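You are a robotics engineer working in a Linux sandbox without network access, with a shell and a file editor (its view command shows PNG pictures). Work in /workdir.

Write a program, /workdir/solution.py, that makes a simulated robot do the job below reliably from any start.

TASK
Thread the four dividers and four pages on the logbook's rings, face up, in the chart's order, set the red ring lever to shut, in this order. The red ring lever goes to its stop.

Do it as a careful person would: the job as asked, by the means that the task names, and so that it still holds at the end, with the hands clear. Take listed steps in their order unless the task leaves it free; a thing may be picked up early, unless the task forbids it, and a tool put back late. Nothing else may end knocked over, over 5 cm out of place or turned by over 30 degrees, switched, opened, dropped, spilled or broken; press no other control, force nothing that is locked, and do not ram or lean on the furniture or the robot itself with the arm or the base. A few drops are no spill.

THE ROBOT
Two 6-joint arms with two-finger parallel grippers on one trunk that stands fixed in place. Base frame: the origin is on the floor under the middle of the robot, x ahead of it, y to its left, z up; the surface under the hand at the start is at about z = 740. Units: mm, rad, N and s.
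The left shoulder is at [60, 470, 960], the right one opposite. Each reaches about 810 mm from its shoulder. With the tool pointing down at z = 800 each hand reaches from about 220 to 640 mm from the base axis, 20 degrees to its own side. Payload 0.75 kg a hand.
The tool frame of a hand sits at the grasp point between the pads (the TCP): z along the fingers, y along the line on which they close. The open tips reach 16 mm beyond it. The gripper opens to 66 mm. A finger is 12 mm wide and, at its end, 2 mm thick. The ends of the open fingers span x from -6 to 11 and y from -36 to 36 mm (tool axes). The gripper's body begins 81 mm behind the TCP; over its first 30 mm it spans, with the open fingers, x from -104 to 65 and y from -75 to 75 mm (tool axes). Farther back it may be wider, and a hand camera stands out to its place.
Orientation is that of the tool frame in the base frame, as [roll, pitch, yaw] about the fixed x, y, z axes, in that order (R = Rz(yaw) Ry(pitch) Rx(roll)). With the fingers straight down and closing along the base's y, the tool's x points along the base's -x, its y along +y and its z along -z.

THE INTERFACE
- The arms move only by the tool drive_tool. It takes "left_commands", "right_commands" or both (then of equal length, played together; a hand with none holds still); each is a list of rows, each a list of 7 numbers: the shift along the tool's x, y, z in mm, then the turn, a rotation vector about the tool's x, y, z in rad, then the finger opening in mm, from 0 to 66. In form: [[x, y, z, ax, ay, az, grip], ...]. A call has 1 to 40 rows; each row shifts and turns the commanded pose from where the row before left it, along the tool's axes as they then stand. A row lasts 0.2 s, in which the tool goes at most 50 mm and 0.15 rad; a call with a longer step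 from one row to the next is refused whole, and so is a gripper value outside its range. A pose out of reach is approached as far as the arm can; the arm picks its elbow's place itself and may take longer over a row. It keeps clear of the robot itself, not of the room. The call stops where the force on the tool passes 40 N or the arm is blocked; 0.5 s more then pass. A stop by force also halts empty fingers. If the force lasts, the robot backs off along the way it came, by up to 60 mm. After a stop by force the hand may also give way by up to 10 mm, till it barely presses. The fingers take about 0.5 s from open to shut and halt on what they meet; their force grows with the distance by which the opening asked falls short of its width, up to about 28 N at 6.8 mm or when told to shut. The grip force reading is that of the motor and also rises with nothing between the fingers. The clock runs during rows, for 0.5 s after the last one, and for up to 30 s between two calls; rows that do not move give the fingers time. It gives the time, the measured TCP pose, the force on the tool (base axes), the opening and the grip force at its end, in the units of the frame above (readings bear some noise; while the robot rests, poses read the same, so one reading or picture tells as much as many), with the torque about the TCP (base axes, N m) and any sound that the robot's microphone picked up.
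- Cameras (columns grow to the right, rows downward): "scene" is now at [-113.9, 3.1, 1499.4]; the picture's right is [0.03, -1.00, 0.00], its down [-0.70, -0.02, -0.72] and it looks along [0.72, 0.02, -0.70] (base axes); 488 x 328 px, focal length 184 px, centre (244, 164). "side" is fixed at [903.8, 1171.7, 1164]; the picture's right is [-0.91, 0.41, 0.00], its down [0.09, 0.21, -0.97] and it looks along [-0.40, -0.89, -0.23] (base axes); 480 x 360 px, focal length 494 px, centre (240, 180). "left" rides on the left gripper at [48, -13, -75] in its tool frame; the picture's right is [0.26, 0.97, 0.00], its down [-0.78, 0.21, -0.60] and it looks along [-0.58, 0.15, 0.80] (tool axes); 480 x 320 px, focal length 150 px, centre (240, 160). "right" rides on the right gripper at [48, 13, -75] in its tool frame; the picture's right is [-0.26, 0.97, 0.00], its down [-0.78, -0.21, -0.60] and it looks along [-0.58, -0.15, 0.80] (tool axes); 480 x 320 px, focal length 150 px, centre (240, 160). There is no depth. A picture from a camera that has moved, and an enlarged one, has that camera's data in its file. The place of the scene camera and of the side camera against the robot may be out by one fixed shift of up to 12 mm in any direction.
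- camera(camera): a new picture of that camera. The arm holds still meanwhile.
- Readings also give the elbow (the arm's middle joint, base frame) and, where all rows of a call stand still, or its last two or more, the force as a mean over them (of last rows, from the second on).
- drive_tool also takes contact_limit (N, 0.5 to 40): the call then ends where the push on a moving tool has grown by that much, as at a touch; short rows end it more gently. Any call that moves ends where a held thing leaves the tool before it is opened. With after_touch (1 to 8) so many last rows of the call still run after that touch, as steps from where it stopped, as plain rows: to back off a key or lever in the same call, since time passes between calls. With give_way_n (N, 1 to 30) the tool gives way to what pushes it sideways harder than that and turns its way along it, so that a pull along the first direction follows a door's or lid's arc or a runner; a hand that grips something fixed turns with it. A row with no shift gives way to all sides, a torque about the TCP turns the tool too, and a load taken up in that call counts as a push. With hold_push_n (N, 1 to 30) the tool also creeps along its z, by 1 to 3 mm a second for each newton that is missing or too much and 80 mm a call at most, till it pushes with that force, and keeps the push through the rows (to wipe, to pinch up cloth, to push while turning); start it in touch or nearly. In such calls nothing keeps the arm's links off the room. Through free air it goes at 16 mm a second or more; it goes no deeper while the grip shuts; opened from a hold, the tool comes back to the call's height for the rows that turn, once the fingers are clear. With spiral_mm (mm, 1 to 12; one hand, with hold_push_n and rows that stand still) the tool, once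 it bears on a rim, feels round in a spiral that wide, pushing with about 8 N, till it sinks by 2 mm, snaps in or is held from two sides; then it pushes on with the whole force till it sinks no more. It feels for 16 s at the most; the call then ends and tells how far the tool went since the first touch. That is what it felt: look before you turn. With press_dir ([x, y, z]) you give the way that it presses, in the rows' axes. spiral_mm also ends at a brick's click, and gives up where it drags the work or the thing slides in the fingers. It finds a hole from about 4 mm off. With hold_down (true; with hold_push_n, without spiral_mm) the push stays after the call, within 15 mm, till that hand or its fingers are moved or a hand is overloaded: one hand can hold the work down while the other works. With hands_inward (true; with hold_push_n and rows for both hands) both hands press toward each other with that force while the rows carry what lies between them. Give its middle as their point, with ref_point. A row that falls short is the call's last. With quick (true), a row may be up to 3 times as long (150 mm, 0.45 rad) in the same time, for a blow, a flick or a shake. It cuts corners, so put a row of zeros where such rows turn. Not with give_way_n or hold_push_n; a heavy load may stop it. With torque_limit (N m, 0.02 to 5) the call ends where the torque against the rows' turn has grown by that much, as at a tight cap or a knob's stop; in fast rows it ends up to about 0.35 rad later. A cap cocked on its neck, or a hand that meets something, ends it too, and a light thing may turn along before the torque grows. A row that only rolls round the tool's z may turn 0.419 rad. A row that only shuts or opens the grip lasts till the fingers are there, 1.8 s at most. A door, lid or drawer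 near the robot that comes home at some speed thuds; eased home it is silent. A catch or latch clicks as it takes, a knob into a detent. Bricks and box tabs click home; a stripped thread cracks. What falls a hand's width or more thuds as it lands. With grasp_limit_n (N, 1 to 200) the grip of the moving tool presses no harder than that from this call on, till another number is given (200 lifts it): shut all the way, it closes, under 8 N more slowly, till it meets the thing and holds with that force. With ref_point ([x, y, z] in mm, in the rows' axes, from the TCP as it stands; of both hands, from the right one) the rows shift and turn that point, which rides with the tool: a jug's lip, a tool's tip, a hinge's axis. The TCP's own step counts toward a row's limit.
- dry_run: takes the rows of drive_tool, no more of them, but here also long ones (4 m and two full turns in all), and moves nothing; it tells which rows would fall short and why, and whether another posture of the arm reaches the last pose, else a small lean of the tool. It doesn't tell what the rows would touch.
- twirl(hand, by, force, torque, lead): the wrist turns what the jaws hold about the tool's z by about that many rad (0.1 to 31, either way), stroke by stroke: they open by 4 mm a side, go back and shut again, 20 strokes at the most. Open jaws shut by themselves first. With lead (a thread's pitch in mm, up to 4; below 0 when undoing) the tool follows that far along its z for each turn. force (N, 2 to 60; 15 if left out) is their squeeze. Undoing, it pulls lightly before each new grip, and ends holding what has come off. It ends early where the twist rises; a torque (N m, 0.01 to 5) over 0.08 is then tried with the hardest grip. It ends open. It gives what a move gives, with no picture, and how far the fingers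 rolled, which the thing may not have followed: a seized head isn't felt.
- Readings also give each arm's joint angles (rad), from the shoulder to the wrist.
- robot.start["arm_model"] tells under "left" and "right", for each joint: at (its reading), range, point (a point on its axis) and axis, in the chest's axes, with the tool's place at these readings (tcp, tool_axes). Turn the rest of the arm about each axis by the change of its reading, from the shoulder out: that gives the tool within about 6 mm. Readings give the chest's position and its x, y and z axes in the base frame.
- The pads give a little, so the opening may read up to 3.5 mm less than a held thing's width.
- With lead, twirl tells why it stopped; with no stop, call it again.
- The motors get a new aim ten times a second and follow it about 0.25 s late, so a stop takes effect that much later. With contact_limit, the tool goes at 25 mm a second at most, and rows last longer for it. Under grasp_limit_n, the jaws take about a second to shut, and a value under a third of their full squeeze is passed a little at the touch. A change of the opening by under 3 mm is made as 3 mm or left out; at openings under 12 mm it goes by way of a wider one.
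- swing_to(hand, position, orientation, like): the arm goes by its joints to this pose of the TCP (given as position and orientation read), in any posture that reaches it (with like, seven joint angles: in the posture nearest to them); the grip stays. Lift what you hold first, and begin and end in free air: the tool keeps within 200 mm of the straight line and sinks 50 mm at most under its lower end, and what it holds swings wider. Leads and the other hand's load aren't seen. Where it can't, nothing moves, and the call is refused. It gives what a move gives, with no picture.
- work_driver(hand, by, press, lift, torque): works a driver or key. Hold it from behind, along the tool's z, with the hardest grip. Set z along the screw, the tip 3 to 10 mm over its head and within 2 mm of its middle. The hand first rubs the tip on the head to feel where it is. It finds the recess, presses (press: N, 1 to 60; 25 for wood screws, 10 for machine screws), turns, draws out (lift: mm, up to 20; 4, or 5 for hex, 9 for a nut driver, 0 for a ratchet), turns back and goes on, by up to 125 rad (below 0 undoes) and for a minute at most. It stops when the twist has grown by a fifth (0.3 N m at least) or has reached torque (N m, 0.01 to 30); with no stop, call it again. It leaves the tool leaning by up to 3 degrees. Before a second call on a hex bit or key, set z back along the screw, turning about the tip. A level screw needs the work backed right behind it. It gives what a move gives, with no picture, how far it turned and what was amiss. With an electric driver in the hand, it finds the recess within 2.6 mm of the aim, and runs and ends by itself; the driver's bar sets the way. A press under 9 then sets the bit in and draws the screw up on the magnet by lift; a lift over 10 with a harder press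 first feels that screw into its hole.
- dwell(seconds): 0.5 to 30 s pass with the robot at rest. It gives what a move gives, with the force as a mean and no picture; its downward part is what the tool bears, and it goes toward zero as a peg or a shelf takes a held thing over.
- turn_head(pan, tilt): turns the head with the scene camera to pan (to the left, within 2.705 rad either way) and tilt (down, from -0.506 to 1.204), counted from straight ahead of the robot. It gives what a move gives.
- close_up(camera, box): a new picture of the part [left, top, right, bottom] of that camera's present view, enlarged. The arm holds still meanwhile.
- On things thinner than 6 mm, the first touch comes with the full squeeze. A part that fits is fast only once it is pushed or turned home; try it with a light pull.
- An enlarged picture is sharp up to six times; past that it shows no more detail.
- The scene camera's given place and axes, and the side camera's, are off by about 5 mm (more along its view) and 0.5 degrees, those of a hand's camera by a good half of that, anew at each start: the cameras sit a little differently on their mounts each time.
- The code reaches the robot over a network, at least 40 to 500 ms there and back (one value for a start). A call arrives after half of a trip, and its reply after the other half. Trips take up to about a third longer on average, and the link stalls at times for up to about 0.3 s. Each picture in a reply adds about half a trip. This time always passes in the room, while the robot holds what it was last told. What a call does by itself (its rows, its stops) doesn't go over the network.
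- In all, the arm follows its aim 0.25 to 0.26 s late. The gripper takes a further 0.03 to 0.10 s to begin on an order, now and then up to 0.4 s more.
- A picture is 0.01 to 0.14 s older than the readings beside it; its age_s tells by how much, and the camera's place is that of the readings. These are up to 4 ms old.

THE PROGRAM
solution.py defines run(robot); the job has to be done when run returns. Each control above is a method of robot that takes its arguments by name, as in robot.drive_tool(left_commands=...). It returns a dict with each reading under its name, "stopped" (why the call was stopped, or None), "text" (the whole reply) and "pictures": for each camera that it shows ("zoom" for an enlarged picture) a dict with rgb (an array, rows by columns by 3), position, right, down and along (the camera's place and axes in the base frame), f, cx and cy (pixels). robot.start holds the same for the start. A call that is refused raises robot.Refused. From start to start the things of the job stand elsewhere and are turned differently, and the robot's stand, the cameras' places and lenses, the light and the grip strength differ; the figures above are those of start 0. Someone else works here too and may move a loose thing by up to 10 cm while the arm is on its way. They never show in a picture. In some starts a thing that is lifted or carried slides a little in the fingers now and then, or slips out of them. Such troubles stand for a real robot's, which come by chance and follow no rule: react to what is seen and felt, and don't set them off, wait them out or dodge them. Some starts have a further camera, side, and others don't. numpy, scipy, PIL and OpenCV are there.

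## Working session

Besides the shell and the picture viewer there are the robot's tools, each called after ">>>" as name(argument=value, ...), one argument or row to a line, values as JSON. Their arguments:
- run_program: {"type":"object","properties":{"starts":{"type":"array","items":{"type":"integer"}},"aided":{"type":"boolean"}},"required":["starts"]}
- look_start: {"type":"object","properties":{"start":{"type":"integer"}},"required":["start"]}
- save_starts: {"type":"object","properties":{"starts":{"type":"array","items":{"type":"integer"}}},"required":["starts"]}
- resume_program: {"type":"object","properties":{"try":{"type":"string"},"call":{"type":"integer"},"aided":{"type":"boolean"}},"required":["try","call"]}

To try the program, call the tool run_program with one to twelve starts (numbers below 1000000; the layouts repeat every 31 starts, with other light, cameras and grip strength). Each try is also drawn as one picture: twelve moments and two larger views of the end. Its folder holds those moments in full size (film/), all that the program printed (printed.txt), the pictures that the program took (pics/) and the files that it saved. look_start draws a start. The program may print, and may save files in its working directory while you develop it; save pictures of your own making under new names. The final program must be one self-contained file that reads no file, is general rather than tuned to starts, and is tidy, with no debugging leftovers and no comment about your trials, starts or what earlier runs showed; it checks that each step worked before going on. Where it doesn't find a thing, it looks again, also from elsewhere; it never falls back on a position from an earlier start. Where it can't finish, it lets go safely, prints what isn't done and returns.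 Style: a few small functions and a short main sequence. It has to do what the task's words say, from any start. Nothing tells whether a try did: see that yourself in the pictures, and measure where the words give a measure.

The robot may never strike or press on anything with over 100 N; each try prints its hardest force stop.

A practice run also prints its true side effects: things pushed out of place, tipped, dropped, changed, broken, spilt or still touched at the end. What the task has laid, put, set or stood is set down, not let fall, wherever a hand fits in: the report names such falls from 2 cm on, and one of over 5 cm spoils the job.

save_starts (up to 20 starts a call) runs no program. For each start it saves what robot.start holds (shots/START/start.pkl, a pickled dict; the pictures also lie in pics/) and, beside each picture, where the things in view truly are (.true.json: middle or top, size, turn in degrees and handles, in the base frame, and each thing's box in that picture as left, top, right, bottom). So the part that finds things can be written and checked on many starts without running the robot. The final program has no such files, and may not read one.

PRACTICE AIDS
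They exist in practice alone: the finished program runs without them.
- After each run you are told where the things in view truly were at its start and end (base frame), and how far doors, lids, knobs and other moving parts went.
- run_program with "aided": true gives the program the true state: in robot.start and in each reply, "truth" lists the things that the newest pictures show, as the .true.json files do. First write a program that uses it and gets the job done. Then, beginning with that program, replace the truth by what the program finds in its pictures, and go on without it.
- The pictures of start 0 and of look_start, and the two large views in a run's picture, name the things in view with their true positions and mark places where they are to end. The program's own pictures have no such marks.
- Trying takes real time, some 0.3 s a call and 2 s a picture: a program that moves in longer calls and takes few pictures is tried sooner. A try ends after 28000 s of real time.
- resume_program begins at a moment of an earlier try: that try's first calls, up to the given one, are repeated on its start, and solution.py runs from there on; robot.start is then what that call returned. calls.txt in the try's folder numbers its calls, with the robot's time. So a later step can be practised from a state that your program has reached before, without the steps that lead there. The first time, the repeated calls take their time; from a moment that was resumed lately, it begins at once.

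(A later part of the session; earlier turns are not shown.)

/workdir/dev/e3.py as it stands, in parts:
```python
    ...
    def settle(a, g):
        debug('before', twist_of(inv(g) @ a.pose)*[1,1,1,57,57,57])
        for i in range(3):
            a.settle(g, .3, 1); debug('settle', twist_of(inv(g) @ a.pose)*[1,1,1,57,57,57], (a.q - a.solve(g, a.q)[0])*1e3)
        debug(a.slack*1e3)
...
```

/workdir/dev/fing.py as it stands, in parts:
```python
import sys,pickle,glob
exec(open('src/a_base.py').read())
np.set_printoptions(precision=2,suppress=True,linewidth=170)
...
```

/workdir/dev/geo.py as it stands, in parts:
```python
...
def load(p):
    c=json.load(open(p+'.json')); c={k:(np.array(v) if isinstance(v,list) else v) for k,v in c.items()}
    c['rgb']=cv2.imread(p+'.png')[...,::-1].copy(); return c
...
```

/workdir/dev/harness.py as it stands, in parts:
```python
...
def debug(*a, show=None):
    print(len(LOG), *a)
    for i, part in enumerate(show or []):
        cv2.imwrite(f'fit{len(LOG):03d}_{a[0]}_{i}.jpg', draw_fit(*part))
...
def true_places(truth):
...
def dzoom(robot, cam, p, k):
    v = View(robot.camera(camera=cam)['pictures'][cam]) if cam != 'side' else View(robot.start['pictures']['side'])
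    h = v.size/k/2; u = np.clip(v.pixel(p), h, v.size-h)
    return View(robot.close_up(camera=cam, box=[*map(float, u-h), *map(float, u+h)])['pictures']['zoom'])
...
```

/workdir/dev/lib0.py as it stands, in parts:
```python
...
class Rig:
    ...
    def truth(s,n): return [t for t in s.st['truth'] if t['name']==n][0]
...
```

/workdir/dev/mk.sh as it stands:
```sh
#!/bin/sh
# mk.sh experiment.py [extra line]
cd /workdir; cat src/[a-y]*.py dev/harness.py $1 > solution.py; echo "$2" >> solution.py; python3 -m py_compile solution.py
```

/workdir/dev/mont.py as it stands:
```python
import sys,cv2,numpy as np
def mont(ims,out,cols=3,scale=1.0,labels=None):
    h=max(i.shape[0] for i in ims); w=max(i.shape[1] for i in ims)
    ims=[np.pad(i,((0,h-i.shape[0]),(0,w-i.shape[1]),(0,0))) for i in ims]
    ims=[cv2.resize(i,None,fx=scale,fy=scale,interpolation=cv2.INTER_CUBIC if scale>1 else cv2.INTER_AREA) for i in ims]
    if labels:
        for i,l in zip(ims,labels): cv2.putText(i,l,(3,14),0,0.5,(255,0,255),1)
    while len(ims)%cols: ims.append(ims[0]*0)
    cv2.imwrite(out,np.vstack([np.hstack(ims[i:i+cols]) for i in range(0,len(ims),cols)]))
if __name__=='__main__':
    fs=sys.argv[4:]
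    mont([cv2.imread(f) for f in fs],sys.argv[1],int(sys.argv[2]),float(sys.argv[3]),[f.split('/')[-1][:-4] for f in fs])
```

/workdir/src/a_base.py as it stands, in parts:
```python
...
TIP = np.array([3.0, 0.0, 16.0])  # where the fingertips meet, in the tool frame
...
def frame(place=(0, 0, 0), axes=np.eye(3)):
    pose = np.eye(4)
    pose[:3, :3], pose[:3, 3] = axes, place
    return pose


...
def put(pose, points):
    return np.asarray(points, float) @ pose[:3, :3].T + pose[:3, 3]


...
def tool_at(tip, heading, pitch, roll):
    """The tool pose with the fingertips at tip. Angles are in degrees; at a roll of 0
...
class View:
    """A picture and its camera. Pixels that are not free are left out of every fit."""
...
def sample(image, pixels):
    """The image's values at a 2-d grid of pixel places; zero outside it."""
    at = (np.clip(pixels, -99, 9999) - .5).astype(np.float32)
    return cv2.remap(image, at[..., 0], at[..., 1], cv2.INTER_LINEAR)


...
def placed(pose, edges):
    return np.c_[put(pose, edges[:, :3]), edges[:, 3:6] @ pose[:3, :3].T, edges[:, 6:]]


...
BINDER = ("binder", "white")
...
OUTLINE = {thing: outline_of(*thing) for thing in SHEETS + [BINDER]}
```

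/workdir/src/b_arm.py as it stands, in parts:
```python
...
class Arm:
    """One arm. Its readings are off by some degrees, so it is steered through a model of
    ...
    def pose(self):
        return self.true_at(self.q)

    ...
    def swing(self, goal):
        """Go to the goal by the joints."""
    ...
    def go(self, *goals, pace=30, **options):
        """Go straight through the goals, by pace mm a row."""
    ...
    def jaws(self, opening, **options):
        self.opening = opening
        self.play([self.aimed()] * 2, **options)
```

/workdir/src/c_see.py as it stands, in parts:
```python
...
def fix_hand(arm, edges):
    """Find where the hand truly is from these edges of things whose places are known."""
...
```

>>> run_program(
  starts=[1],
  aided=true,
)

```text
start 1: the program ran to its end; ended at 58 s after 88 calls; force stops 0; side effects: log page is still touched; picture: runs/006_start1/film.png
truly, at the start (base frame, mm): blue divider middle [564.0, 289.0, 786.0], turned -91.0 degrees; shut down page middle [380.0, -254.0, 762.0], its own corners [[294.0, -204.0, 761.0], [294.0, -312.0, 762.0], [465.0, -312.0, 762.0], [465.0, -204.0, 762.0]], 100% lying open; green divider middle [547.0, -414.0, 786.0], turned -90.0 degrees; cameras page middle [380.0, 436.0, 762.0], its own corners [[295.0, 486.0, 761.0], [295.0, 378.0, 761.0], [466.0, 378.0, 762.0], [466.0, 486.0, 762.0]], 100% lying open; yellow divider middle [547.0, 438.0, 786.0], turned -87.0 degrees; batteries page middle [380.0, -388.0, 762.0], its own corners [[294.0, -338.0, 761.0], [294.0, -446.0, 761.0], [465.0, -446.0, 762.0], [465.0, -338.0, 762.0]], 100% lying open; red divider middle [568.0, -250.0, 786.0], turned -90.0 degrees; start up page middle [380.0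, 302.0, 762.0], its own corners [[295.0, 352.0, 761.0], [295.0, 244.0, 761.0], [466.0, 244.0, 762.0], [466.0, 352.0, 762.0]], 100% lying open; logbook binder middle [458.0, -73.0, 756.0], turned -97.0 degrees; red ring lever middle [380.0, 1.0, 751.0], turned to 45.0 degrees (shut 0.0, open 45.0); logbook ring bow middle [467.0, 4.0, 774.0], turned to 45.0 degrees (shut 0.0, open 45.0); logbook spine middle [470.0, 30.0, 741.0], turned to -0.0 degrees (shut 90.0, open 0.0); logbook front cover middle [482.0, 131.0, 741.0], turned to -0.0 degrees (shut 90.0, open 0.0)
truly, at the end (base frame, mm): blue divider middle [564.0, 289.0, 786.0], turned -91.0 degrees; shut down page middle [427.0, -88.0, 843.0], its own corners [[405.0, -21.0, 910.0], [368.0, -122.0, 911.0], [431.0, -158.0, 768.0], [459.0, -54.0, 756.0]], 47% lying open; green divider middle [547.0, -414.0, 786.0], turned -90.0 degrees; cameras page middle [380.0, 436.0, 762.0], its own corners [[295.0, 486.0, 761.0], [295.0, 378.0, 761.0], [466.0, 378.0, 762.0], [466.0, 486.0, 762.0]], 100% lying open; yellow divider middle [547.0, 438.0, 786.0], turned -87.0 degrees; batteries page middle [390.0, -393.0, 762.0], its own corners [[309.0, -336.0, 762.0], [300.0, -444.0, 762.0], [471.0, -458.0, 762.0], [480.0, -350.0, 762.0]], 100% lying open; red divider middle [568.0, -250.0, 786.0], turned -90.0 degrees; start up page middle [380.0, 302.0, 762.0], its own corners [[295.0, 352.0, 761.0], [295.0, 244.0, 761.0], [466.0, 244.0, 762.0], [466.0, 352.0, 762.0]], 100% lying open; logbook binder middle [458.0, -73.0, 756.0], turned -97.0 degrees; red ring lever middle [380.0, 1.0, 751.0], turned to 45.0 degrees (shut 0.0, open 45.0); logbook ring bow middle [467.0, 4.0, 774.0], turned to 45.0 degrees (shut 0.0,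 open 45.0); logbook spine middle [470.0, 30.0, 741.0], turned to -0.0 degrees (shut 90.0, open 0.0); logbook front cover middle [482.0, 131.0, 741.0], turned to -0.0 degrees (shut 90.0, open 0.0); filing chart middle [783.0, 136.0, 873.0], turned -91.0 degrees
truly, parts that move: red ring lever turns from 0 (shut) to 45 (open) degrees: 45 at the start, 45 to 45 on the way, 45 at the end; logbook ring bow turns from 0 (shut) to 45 (open) degrees: 45 at the start, 45 to 45 on the way, 45 at the end; logbook spine turns from 90 (shut) to 0 (open) degrees: -0 at the start, -0 to -0 on the way, -0 at the end; logbook front cover turns from 90 (shut) to 0 (open) degrees: -0 at the start, -0 to -0 on the way, -0 at the end
 -0.1 -0.   0.5 -0.2] 217 286
16 before [ 3.4 -2.5  0.5 -0.4  0.6  0.5]
17 settle [ 0.8  0.   0.2  0.2  0.3 -0.2] [ 1.6 -1.8 -1.3 -7.4 -4.3  4.9]
18 settle [-1.   1.2 -0.8 -0.4 -0.3  0. ] [-3.6 -1.   2.1  3.8  8.3 -4.9]
19 settle [ 0.5  0.8  0.8 -0.3  0.3 -0.1] [ 0.9  3.  -3.6 -7.   4.1  2.6]
19 [[24.  15.5 -1.4 -5.3 18.8 16.1]
 [ 5.5  5.3  9.9 -8.2 -0.3 -9.1]]
25 shut down page {'centre': [380.0, -254.0, 762.0], 'own_corners': [[294.0, -204.0, 761.0], [294.0, -312.0, 762.0], [465.0, -312.0, 762.0], [465.0, -204.0, 762.0]]} tip [ 306.5 -297.7  760.9] w 23.8 [ 0.6  0.1 -3.6]
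32 shut down page {'centre': [380.0, -255.0, 764.0], 'own_corners': [[298.0, -203.0, 753.0], [295.0, -305.0, 769.0], [464.0, -315.0, 762.0], [466.0, -207.0, 762.0]]} tip [ 306.  -298.   760.9] w 1.4 [ 0.3  1.2 -0.7]
39 shut down page {'centre': [387.0, -264.0, 778.0], 'own_corners': [[310.0, -203.0, 771.0], [297.0, -302.0, 808.0], [458.0, -336.0, 762.0], [478.0, -230.0, 762.0]]} tip [ 307.9 -295.8  799.2] w 1.4 [ 2.8 -0.1 -6. ]
46 shut down page {'centre': [352.0, -286.0, 889.0], 'own_corners': [[308.0, -207.0, 922.0], [297.0, -305.0, 966.0], [369.0, -376.0, 846.0], [383.0, -281.0, 797.0]]} tip [ 305.1 -298.3  955. ] w 1.4 [ 1.1  1.6 -3.8]
53 shut down page {'centre': [428.0, -113.0, 845.0], 'own_corners': [[395.0, -29.0, 876.0], [370.0, -124.0, 921.0], [434.0, -205.0, 802.0], [460.0, -113.0, 753.0]]} tip [ 378.4 -119.7  916.1] w 1.4 [-2.8 -3.2  0.6]
60 shut down page {'centre': [432.0, -97.0, 854.0], 'own_corners': [[398.0, -20.0, 899.0], [370.0, -120.0, 921.0], [441.0, -181.0, 798.0], [466.0, -81.0, 764.0]]} tip [ 379.6 -114.7  920.1] w 1.4 [0.  1.  2.4]
67 shut down page {'centre': [434.0, -86.0, 861.0], 'own_corners': [[398.0, -17.0, 918.0], [369.0, -120.0, 918.0], [448.0, -160.0, 793.0], [470.0, -55.0, 776.0]]} tip [ 379.3 -113.9  919.2] w 1.4 [1.6 1.2 2.5]
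74 shut down page {'centre': [435.0, -78.0, 871.0], 'own_corners': [[395.0, -19.0, 936.0], [368.0, -121.0, 915.0], [456.0, -142.0, 794.0], [473.0, -35.0, 792.0]]} tip [ 378.1 -114.3  918.9] w 1.4 [0.6 0.1 2. ]
81 shut down page {'centre': [435.0, -98.0, 848.0], 'own_corners': [[390.0, -23.0, 883.0], [368.0, -126.0, 901.0], [454.0, -182.0, 795.0], [476.0, -81.0, 762.0]]} tip [ 377.6 -120.   902.6] w 1.4 [ 0.4 -0.7 -4.7]
88 shut down page {'centre': [427.0, -88.0, 843.0], 'own_corners': [[405.0, -21.0, 910.0], [368.0, -122.0, 911.0], [431.0, -158.0, 768.0], [459.0, -55.0, 756.0]]} tip [ 377.1 -116.6  907.9] w 1.4 [-0.7  1.6 -1. ]
```

```bash
cd /workdir && head -14 runs/006_start1/printed.txt; cd runs/006_start1/pics; python3 ../../../dev/mont.py /tmp/a.png 4 .95 $(for n in 22 29 43 57 64; do for k in 0 1 2 3; do ls $(printf %03d $((n+k)))_*.png; done; done)
```

```text
6 fix left [-0.5 -1.5  0.1 -1.3  0.1  3.4] 568 617
8 fix right [ 8.  -6.9  5.3  3.1 -1.5 -4.3] 515 560
10 fix right [ 1.3 -0.3  2.9 -1.6  0.7  0.6] 348 392
11 before [-1.1  5.   0.4 -0.9 -0.2  0.1]
12 settle [ 2.5  1.5  1.8 -0.5  0.9  0.4] [  5.7   7.   -5.2 -13.8   8.1  16.2]
13 settle [ 0.6  2.8  1.  -0.4 -0.1 -0.3] [12.4 -2.7  1.2 11.8  7.6 -3.2]
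14 settle [-1.6  0.8  0.4  0.  -0.1  0.1] [ 1.5 -4.3 -4.5 -2.6 -4.7  9.8]
14 [[ 27.6  17.3   3.5   1.6  19.   21. ]
 [  8.    7.3  12.  -11.7   8.   -1.7]]
15 fix right [ 0.1  0.8 -0.1 -0.   0.5 -0.2] 217 286
16 before [ 3.4 -2.5  0.5 -0.4  0.6  0.5]
17 settle [ 0.8  0.   0.2  0.2  0.3 -0.2] [ 1.6 -1.8 -1.3 -7.4 -4.3  4.9]
18 settle [-1.   1.2 -0.8 -0.4 -0.3  0. ] [-3.6 -1.   2.1  3.8  8.3 -4.9]
19 settle [ 0.5  0.8  0.8 -0.3  0.3 -0.1] [ 0.9  3.  -3.6 -7.   4.1  2.6]ls: cannot access '022_*.png': No such file or directory
ls: cannot access '023_*.png': No such file or directory
ls: cannot access '030_*.png': No such file or directory
ls: cannot access '044_*.png': No such file or directory
ls: cannot access '058_*.png': No such file or directory
ls: cannot access '065_*.png': No such file or directory
```

View /tmp/a.png

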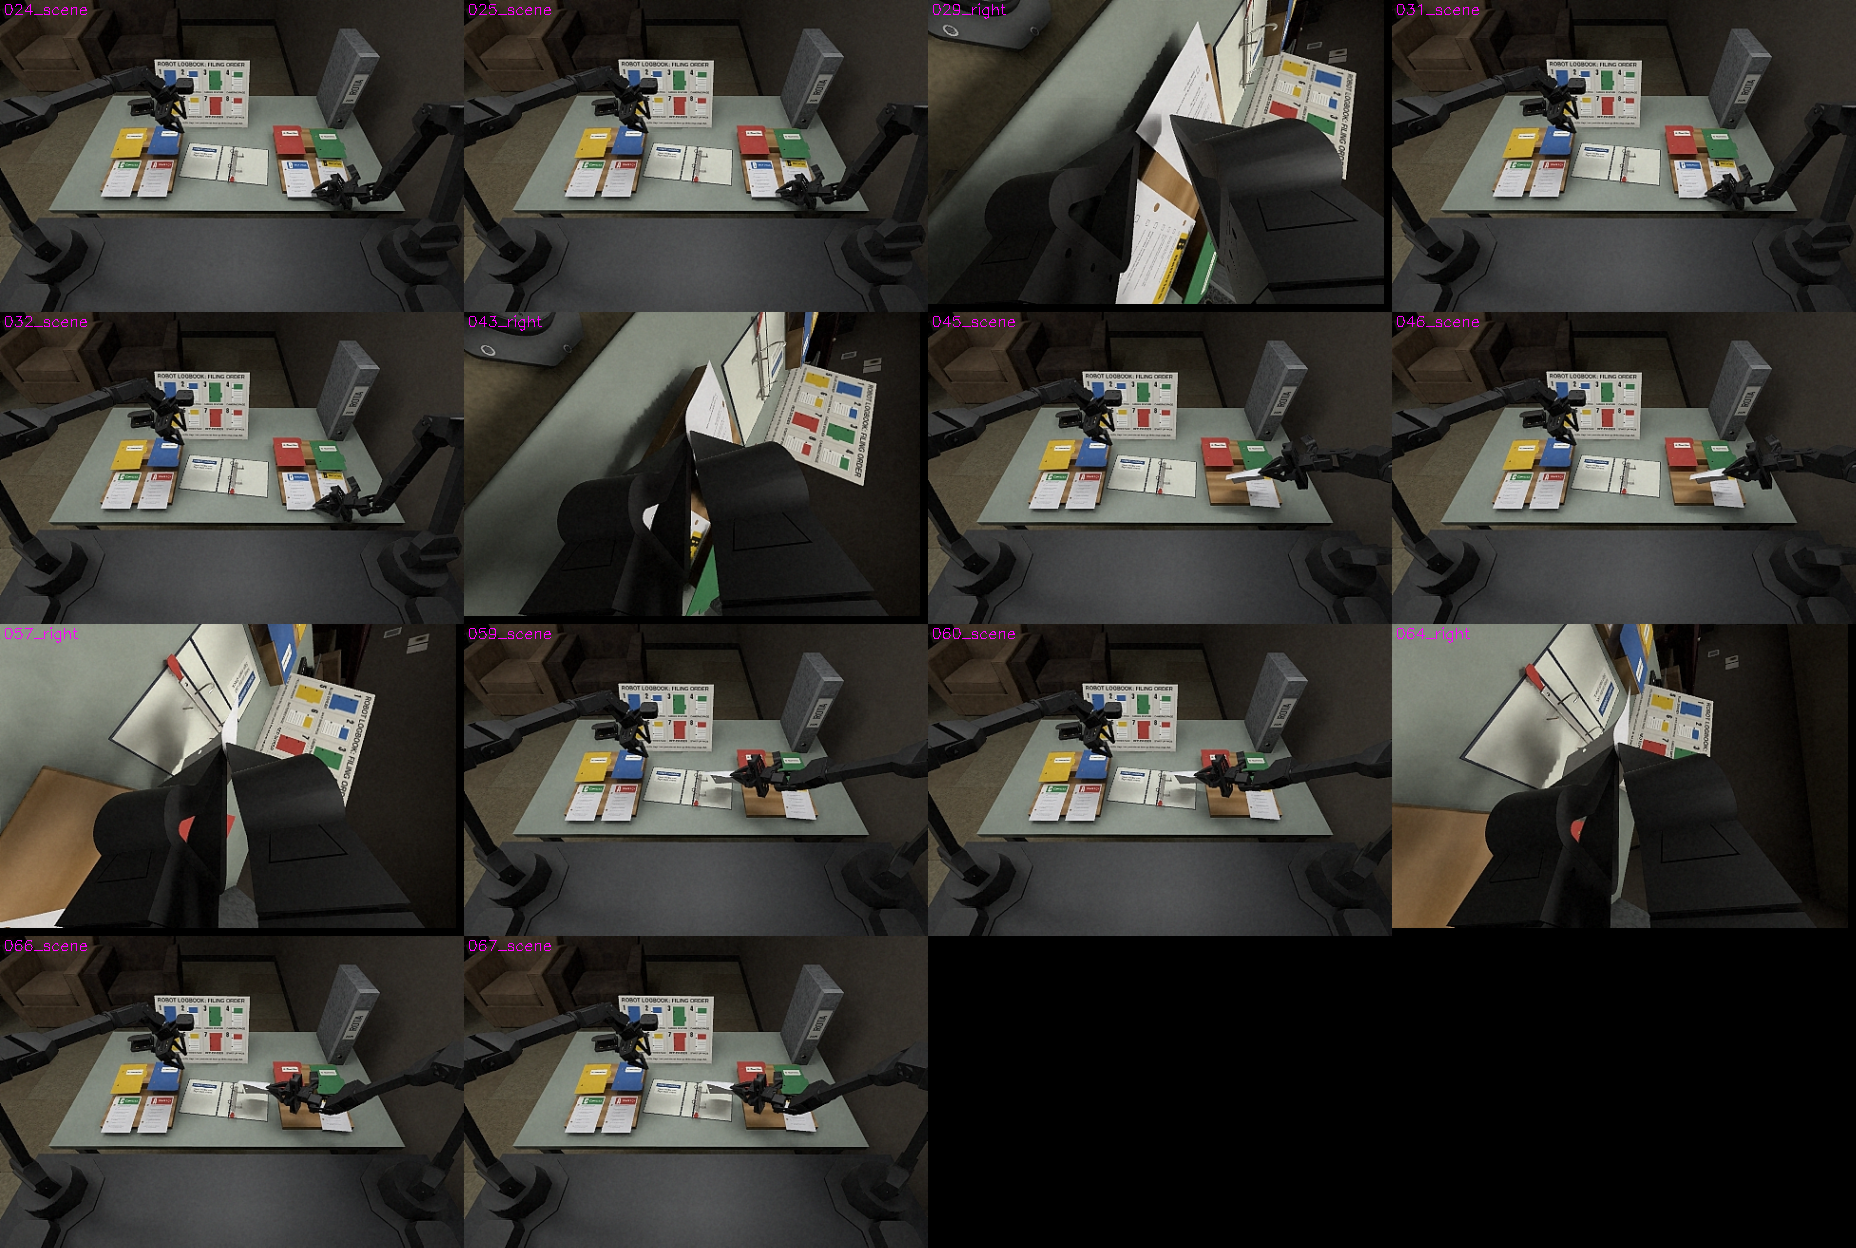

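```bash
cd /workdir && cat > dev/v.py <<'E'
# v.py RUN cols scale call numbers...  (log numbering)
import sys,pickle,glob; sys.path.insert(0,'dev')
from mont import mont
import numpy as np
run=sorted(glob.glob('runs/'+sys.argv[1]+'*'))[-1]
start,log=pickle.load(open(run+'/log.pkl','rb'))
ims=[];lab=[]
for a in sys.argv[4:]:
    r=[int(x) for x in a.split('-')]
    for i in range(r[0],r[-1]+1):
        for c in log[i-1][2]['pictures'].values():
            ims.append((255*(c['rgb'][...,::-1]/255.)**.7).astype(np.uint8)); lab.append(f"{i} {log[i-1][1].get('camera')}")
mont(ims,'/tmp/a.png',int(sys.argv[2]),float(sys.argv[3]),lab)
E
python3 dev/v.py 006 4 .8 22 23 29 30 36 37 43 44 50 51 52 58 59 65 66 72 73 71
```

```text
(no output)
```

View /tmp/a.png

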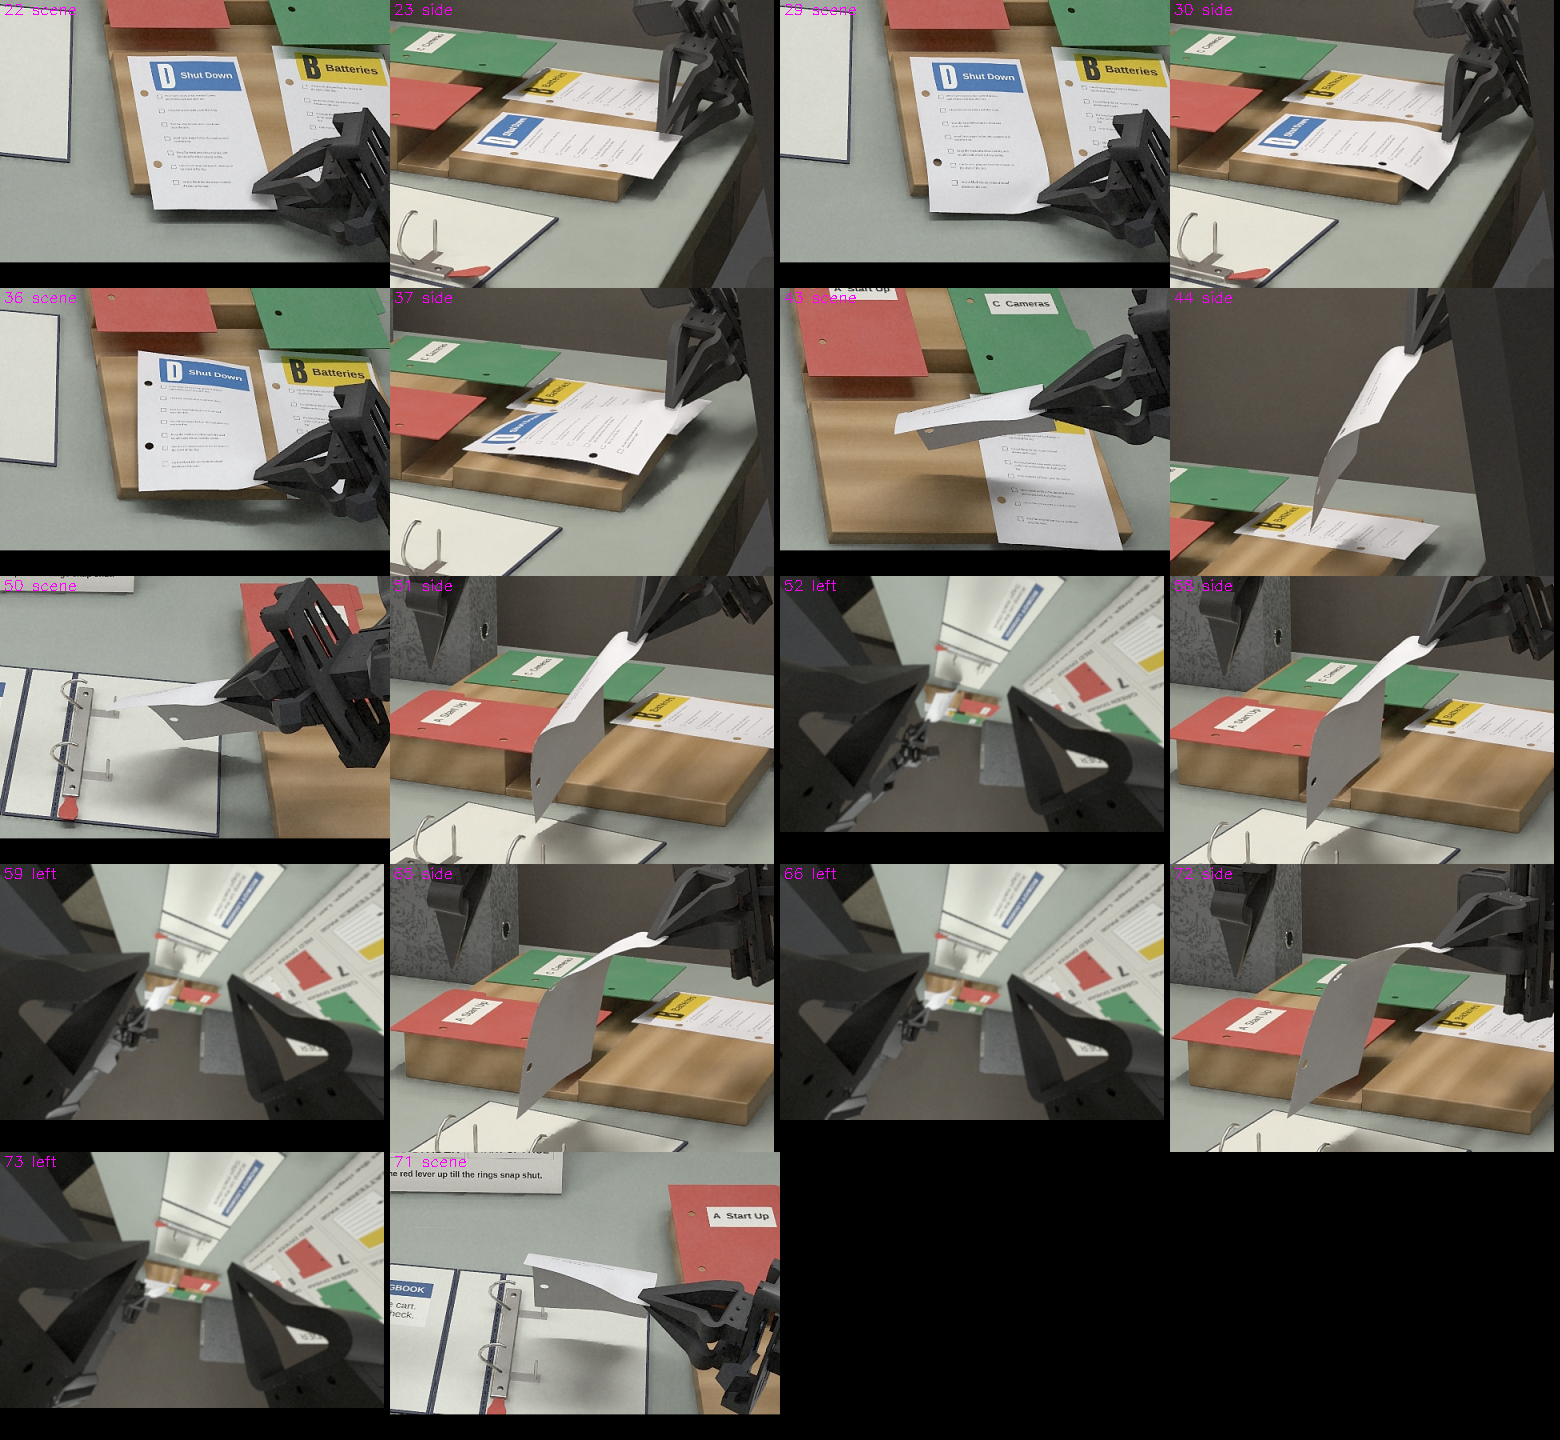

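```bash
cd /workdir && cat > dev/e4.py <<'E'
def exp(robot):
    L, R = Arm(robot, 'left'), Arm(robot, 'right')
    robot.turn_head(pan=0, tilt=.87)
    for a in (L, R): a.swing(tool_at((330, a.sign*470, 1030), 0, 90, -90))
    sc = View(robot.camera(camera='scene')['pictures']['scene'])
    P = true_places(robot.truth)
    E = lambda: np.concatenate([placed(P[k], OUTLINE[k]) for k in P])
    B = P[BINDER]
    R.swing(tool_at((420, -100, 900), 65, 55, 0)); fix_hand(R, E())
    out = []
    tip = np.array([330, 60, 880.])
    d = tip - [0, 100, 0] - sc.pose[:3, 3]; d /= norm(d)
    z = np.array([0, 1., 0]); z -= d*(z@d); z /= norm(z)
    for ax, ws in ((np.column_stack([-d, np.cross(z, -d), z]), (66, 24, 0)), (np.column_stack([np.cross(-d, z), -d, z]), (0,))):
        R.swing(frame(tip, ax)); fix_hand(R, E())
        for w in ws:
            R.jaws(w); v = dzoom(robot, 'scene', put(R.pose, (0, 0, -110)), 5); out.append((v.rgb, v.pose, v.f, v.centre, R.pose))
        R.jaws(66)
    pickle.dump(out, open('sil.pkl', 'wb'))
    def report(n): debug(n, {k: v for k, v in robot.truth[n].items() if k in ('centre', 'own_corners', 'yaw', 'tilt', 'foot_top_z')}, 'tip', put(R.pose, TIP), 'w', R.width, R.force)
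    def pics(n):
        p = np.array(robot.truth[n]['centre']); robot.camera(camera='scene'); p = np.array(robot.truth[n]['centre'])
        dzoom(robot, 'scene', p, 5); dzoom(robot, 'side', p, 4); robot.camera(camera='right'); report(n)
    n = 'red divider'; S = P['divider', 'red']
    R.swing(S @ tool_at((-40, -120, 170), 65, 55, 0)); fix_hand(R, E())
    G = S @ tool_at((-70, -75, -1), 60, 28, 0)
    R.opening = 20
    R.go(frame((-25, -15, 50)) @ G); fix_hand(R, E())
    pre = frame((-27, -12, 0)) @ G @ frame((0, -2, 0))
    R.go(pre); R.settle(pre); fix_hand(R, E())
    R.go(G @ frame((0, -2, 0)), pace=8); R.settle(G); pics(n)
    R.jaws(0); pics(n)
    R.go(frame((0, 0, 40)) @ G, pace=8); pics(n)
    R.go(frame((0, 0, 120)) @ G, pace=15); pics(n)
    for pitch in (25, 12, 0):
        R.go(B @ tool_at((-70, -75, 150), 60, pitch, 0), pace=20); pics(n)
    print(robot.truth[n])
E
dev/mk.sh dev/e4.py
```

```text
(no output)
```

>>> run_program(
  starts=[1],
  aided=true,
)

```text
start 1: the program ran to its end; ended at 62 s after 72 calls; force stops 0; side effects: log divider is still touched; picture: runs/007_start1/film.png
truly, at the start (base frame, mm): blue divider middle [564.0, 289.0, 786.0], turned -91.0 degrees; shut down page middle [380.0, -254.0, 762.0], its own corners [[294.0, -204.0, 761.0], [294.0, -312.0, 762.0], [465.0, -312.0, 762.0], [465.0, -204.0, 762.0]], 100% lying open; green divider middle [547.0, -414.0, 786.0], turned -90.0 degrees; cameras page middle [380.0, 436.0, 762.0], its own corners [[295.0, 486.0, 761.0], [295.0, 378.0, 761.0], [466.0, 378.0, 762.0], [466.0, 486.0, 762.0]], 100% lying open; yellow divider middle [547.0, 438.0, 786.0], turned -87.0 degrees; batteries page middle [380.0, -388.0, 762.0], its own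 corners [[294.0, -338.0, 761.0], [294.0, -446.0, 761.0], [465.0, -446.0, 762.0], [465.0, -338.0, 762.0]], 100% lying open; red divider middle [568.0, -250.0, 786.0], turned -90.0 degrees; start up page middle [380.0, 302.0, 762.0], its own corners [[295.0, 352.0, 761.0], [295.0, 244.0, 761.0], [466.0, 244.0, 762.0], [466.0, 352.0, 762.0]], 100% lying open; logbook binder middle [458.0, -73.0, 756.0], turned -97.0 degrees; red ring lever middle [380.0, 1.0, 751.0], turned to 45.0 degrees (shut 0.0, open 45.0); logbook ring bow middle [467.0, 4.0, 774.0], turned to 45.0 degrees (shut 0.0, open 45.0); logbook spine middle [470.0, 30.0, 741.0], turned to -0.0 degrees (shut 90.0, open 0.0); logbook front cover middle [482.0, 131.0, 741.0], turned to -0.0 degrees (shut 90.0, open 0.0)
truly, at the end (base frame, mm): blue divider middle [564.0, 289.0, 786.0], turned -91.0 degrees; shut down page middle [380.0, -254.0, 762.0], its own corners [[294.0, -204.0, 761.0], [294.0, -312.0, 762.0], [465.0, -312.0, 762.0], [465.0, -204.0, 762.0]], 100% lying open; green divider middle [561.0, -421.0, 786.0], turned -102.0 degrees; cameras page middle [380.0, 436.0, 762.0], its own corners [[295.0, 486.0, 761.0], [295.0, 378.0, 761.0], [466.0, 378.0, 762.0], [466.0, 486.0, 762.0]], 100% lying open; yellow divider middle [547.0, 438.0, 786.0], turned -87.0 degrees; batteries page middle [382.0, -390.0, 762.0], its own corners [[297.0, -339.0, 761.0], [296.0, -447.0, 761.0], [467.0, -448.0, 762.0], [468.0, -340.0, 762.0]], 100% lying open; red divider middle [474.0, -80.0, 883.0], turned -97.0 degrees; start up page middle [380.0, 302.0, 762.0], its own corners [[295.0, 352.0, 761.0], [295.0, 244.0, 761.0], [466.0, 244.0, 762.0], [466.0, 352.0, 762.0]], 100% lying open; logbook binder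 middle [458.0, -73.0, 756.0], turned -97.0 degrees; red ring lever middle [380.0, 1.0, 751.0], turned to 45.0 degrees (shut 0.0, open 45.0); logbook ring bow middle [467.0, 4.0, 774.0], turned to 45.0 degrees (shut 0.0, open 45.0); logbook spine middle [470.0, 30.0, 741.0], turned to -0.0 degrees (shut 90.0, open 0.0); logbook front cover middle [482.0, 131.0, 741.0], turned to -0.0 degrees (shut 90.0, open 0.0)
truly, parts that move: red ring lever turns from 0 (shut) to 45 (open) degrees: 45 at the start, 45 to 45 on the way, 45 at the end; logbook ring bow turns from 0 (shut) to 45 (open) degrees: 45 at the start, 45 to 45 on the way, 45 at the end; logbook spine turns from 90 (shut) to 0 (open) degrees: -0 at the start, -0 to -0 on the way, -0 at the end; logbook front cover turns from 90 (shut) to 0 (open) degrees: -0 at the start, -0 to -0 on the way, -0 at the end
6 fix right [11.7  1.3  6.6  0.3 -2.3 -5.3] 388 409
8 fix right [ 7.1  3.7  1.9 -0.7  2.4  0.1] 407 440
20 fix right [ 0.3 -1.  -0.1  0.2  0.7 -0.3] 258 376
26 fix right [ 0.9 -0.7 -2.8  0.4 -0.4 -0.4] 312 336
28 fix right [-3.9  2.8  0.2 -0.5 -0.1  0.1] 200 227
34 fix right [-0.5 -0.1  1.1 -0.2  0.6 -0.2] 144 170
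42 red divider {'centre': [581.0, -242.0, 786.0], 'yaw': -90.0, 'tilt': 0, 'foot_top_z': [785.0, 787.0]} tip [ 497.8 -281.2  785.6] w 20.3 [-1.5 -1.  -0.4]
48 red divider {'centre': [582.0, -241.0, 788.0], 'yaw': -90.0, 'tilt': 2, 'foot_top_z': [784.0, 791.0]} tip [ 498.2 -280.8  785.9] w 5.5 [-1.2 -0.5  1.5]
54 red divider {'centre': [581.0, -240.0, 806.0], 'yaw': -88.0, 'tilt': 22, 'foot_top_z': [780.0, 831.0]} tip [ 497.8 -278.3  820.4] w 2.0 [ 4.9  0.5 -4.2]
60 red divider {'centre': [573.0, -248.0, 857.0], 'yaw': -86.0, 'tilt': 30, 'foot_top_z': [806.0, 907.0]} tip [ 493.8 -278.3  895.1] w 0.6 [-0.4  0.3 -4.1]
66 red divider {'centre': [470.0, -88.0, 861.0], 'yaw': -95.0, 'tilt': 26, 'foot_top_z': [816.0, 906.0]} tip [ 385.2 -108.8  894.9] w 0.6 [-1.1  0.2 -0.5]
72 red divider {'centre': [474.0, -80.0, 883.0], 'yaw': -97.0, 'tilt': 13, 'foot_top_z': [860.0, 905.0]} tip [ 384.8 -105.3  899.8] w 0.6 [0.3 1.1 2.6]
Traceback (most recent call last):
  File "solution.py", line 444, in run
    try: exp(robot)
         ~~~^^^^^^^
  File "solution.py", line 482, in exp
    R.go(B @ tool_at((-70, -75, 150), 60, pitch, 0), pace=20); pics(n)
    ~~~~^^^^^^^^^^^^^^^^^^^^^^^^^^^^^^^^^^^^^^^^^^^^^^^^^^^^^
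  File "solution.py", line 335, in go
    raise Trouble(f"a way is out of the {self.side} arm's reach")
<run_path>.Trouble: a way is out of the right arm's reach
```

```bash
cd /workdir && python3 dev/v.py 007 4 .9 34 40 41 42 46 47 52 53 58 59 70 71; cp /tmp/a.png /tmp/b.png; python3 - <<'E'
import pickle,sys; sys.path.insert(0,'dev')
exec(open('src/a_base.py').read()); from mont import mont
ims=[]
for i,(rgb,pose,f,c,T) in enumerate(pickle.load(open('runs/007_start1/sil.pkl','rb'))):
    k=2.2
    zz,uu=np.meshgrid(np.arange(30,-280,-1/k),np.arange(120,-120,-1/k))
    P=np.stack([0*uu,uu,zz] if i<3 else [uu,0*uu,zz],-1)
    Q=(put(T,P)-pose[:3,3])@pose[:3,:3]; im=sample(rgb,c+f*Q[...,:2]/Q[...,2:])
    im=np.ascontiguousarray((255*(im[...,::-1]/255)**.55).astype(np.uint8))
    for z in range(20,-280,-20):
        for u in range(-100,101,20): cv2.circle(im,(int((30-z)*k),int((120-u)*k)),2 if (z%100==0 or u==0) else 1,(0,0,255),-1)
    ims.append(im)
mont(ims,'/tmp/a.png',2)
E
```

```text
(no output)
```

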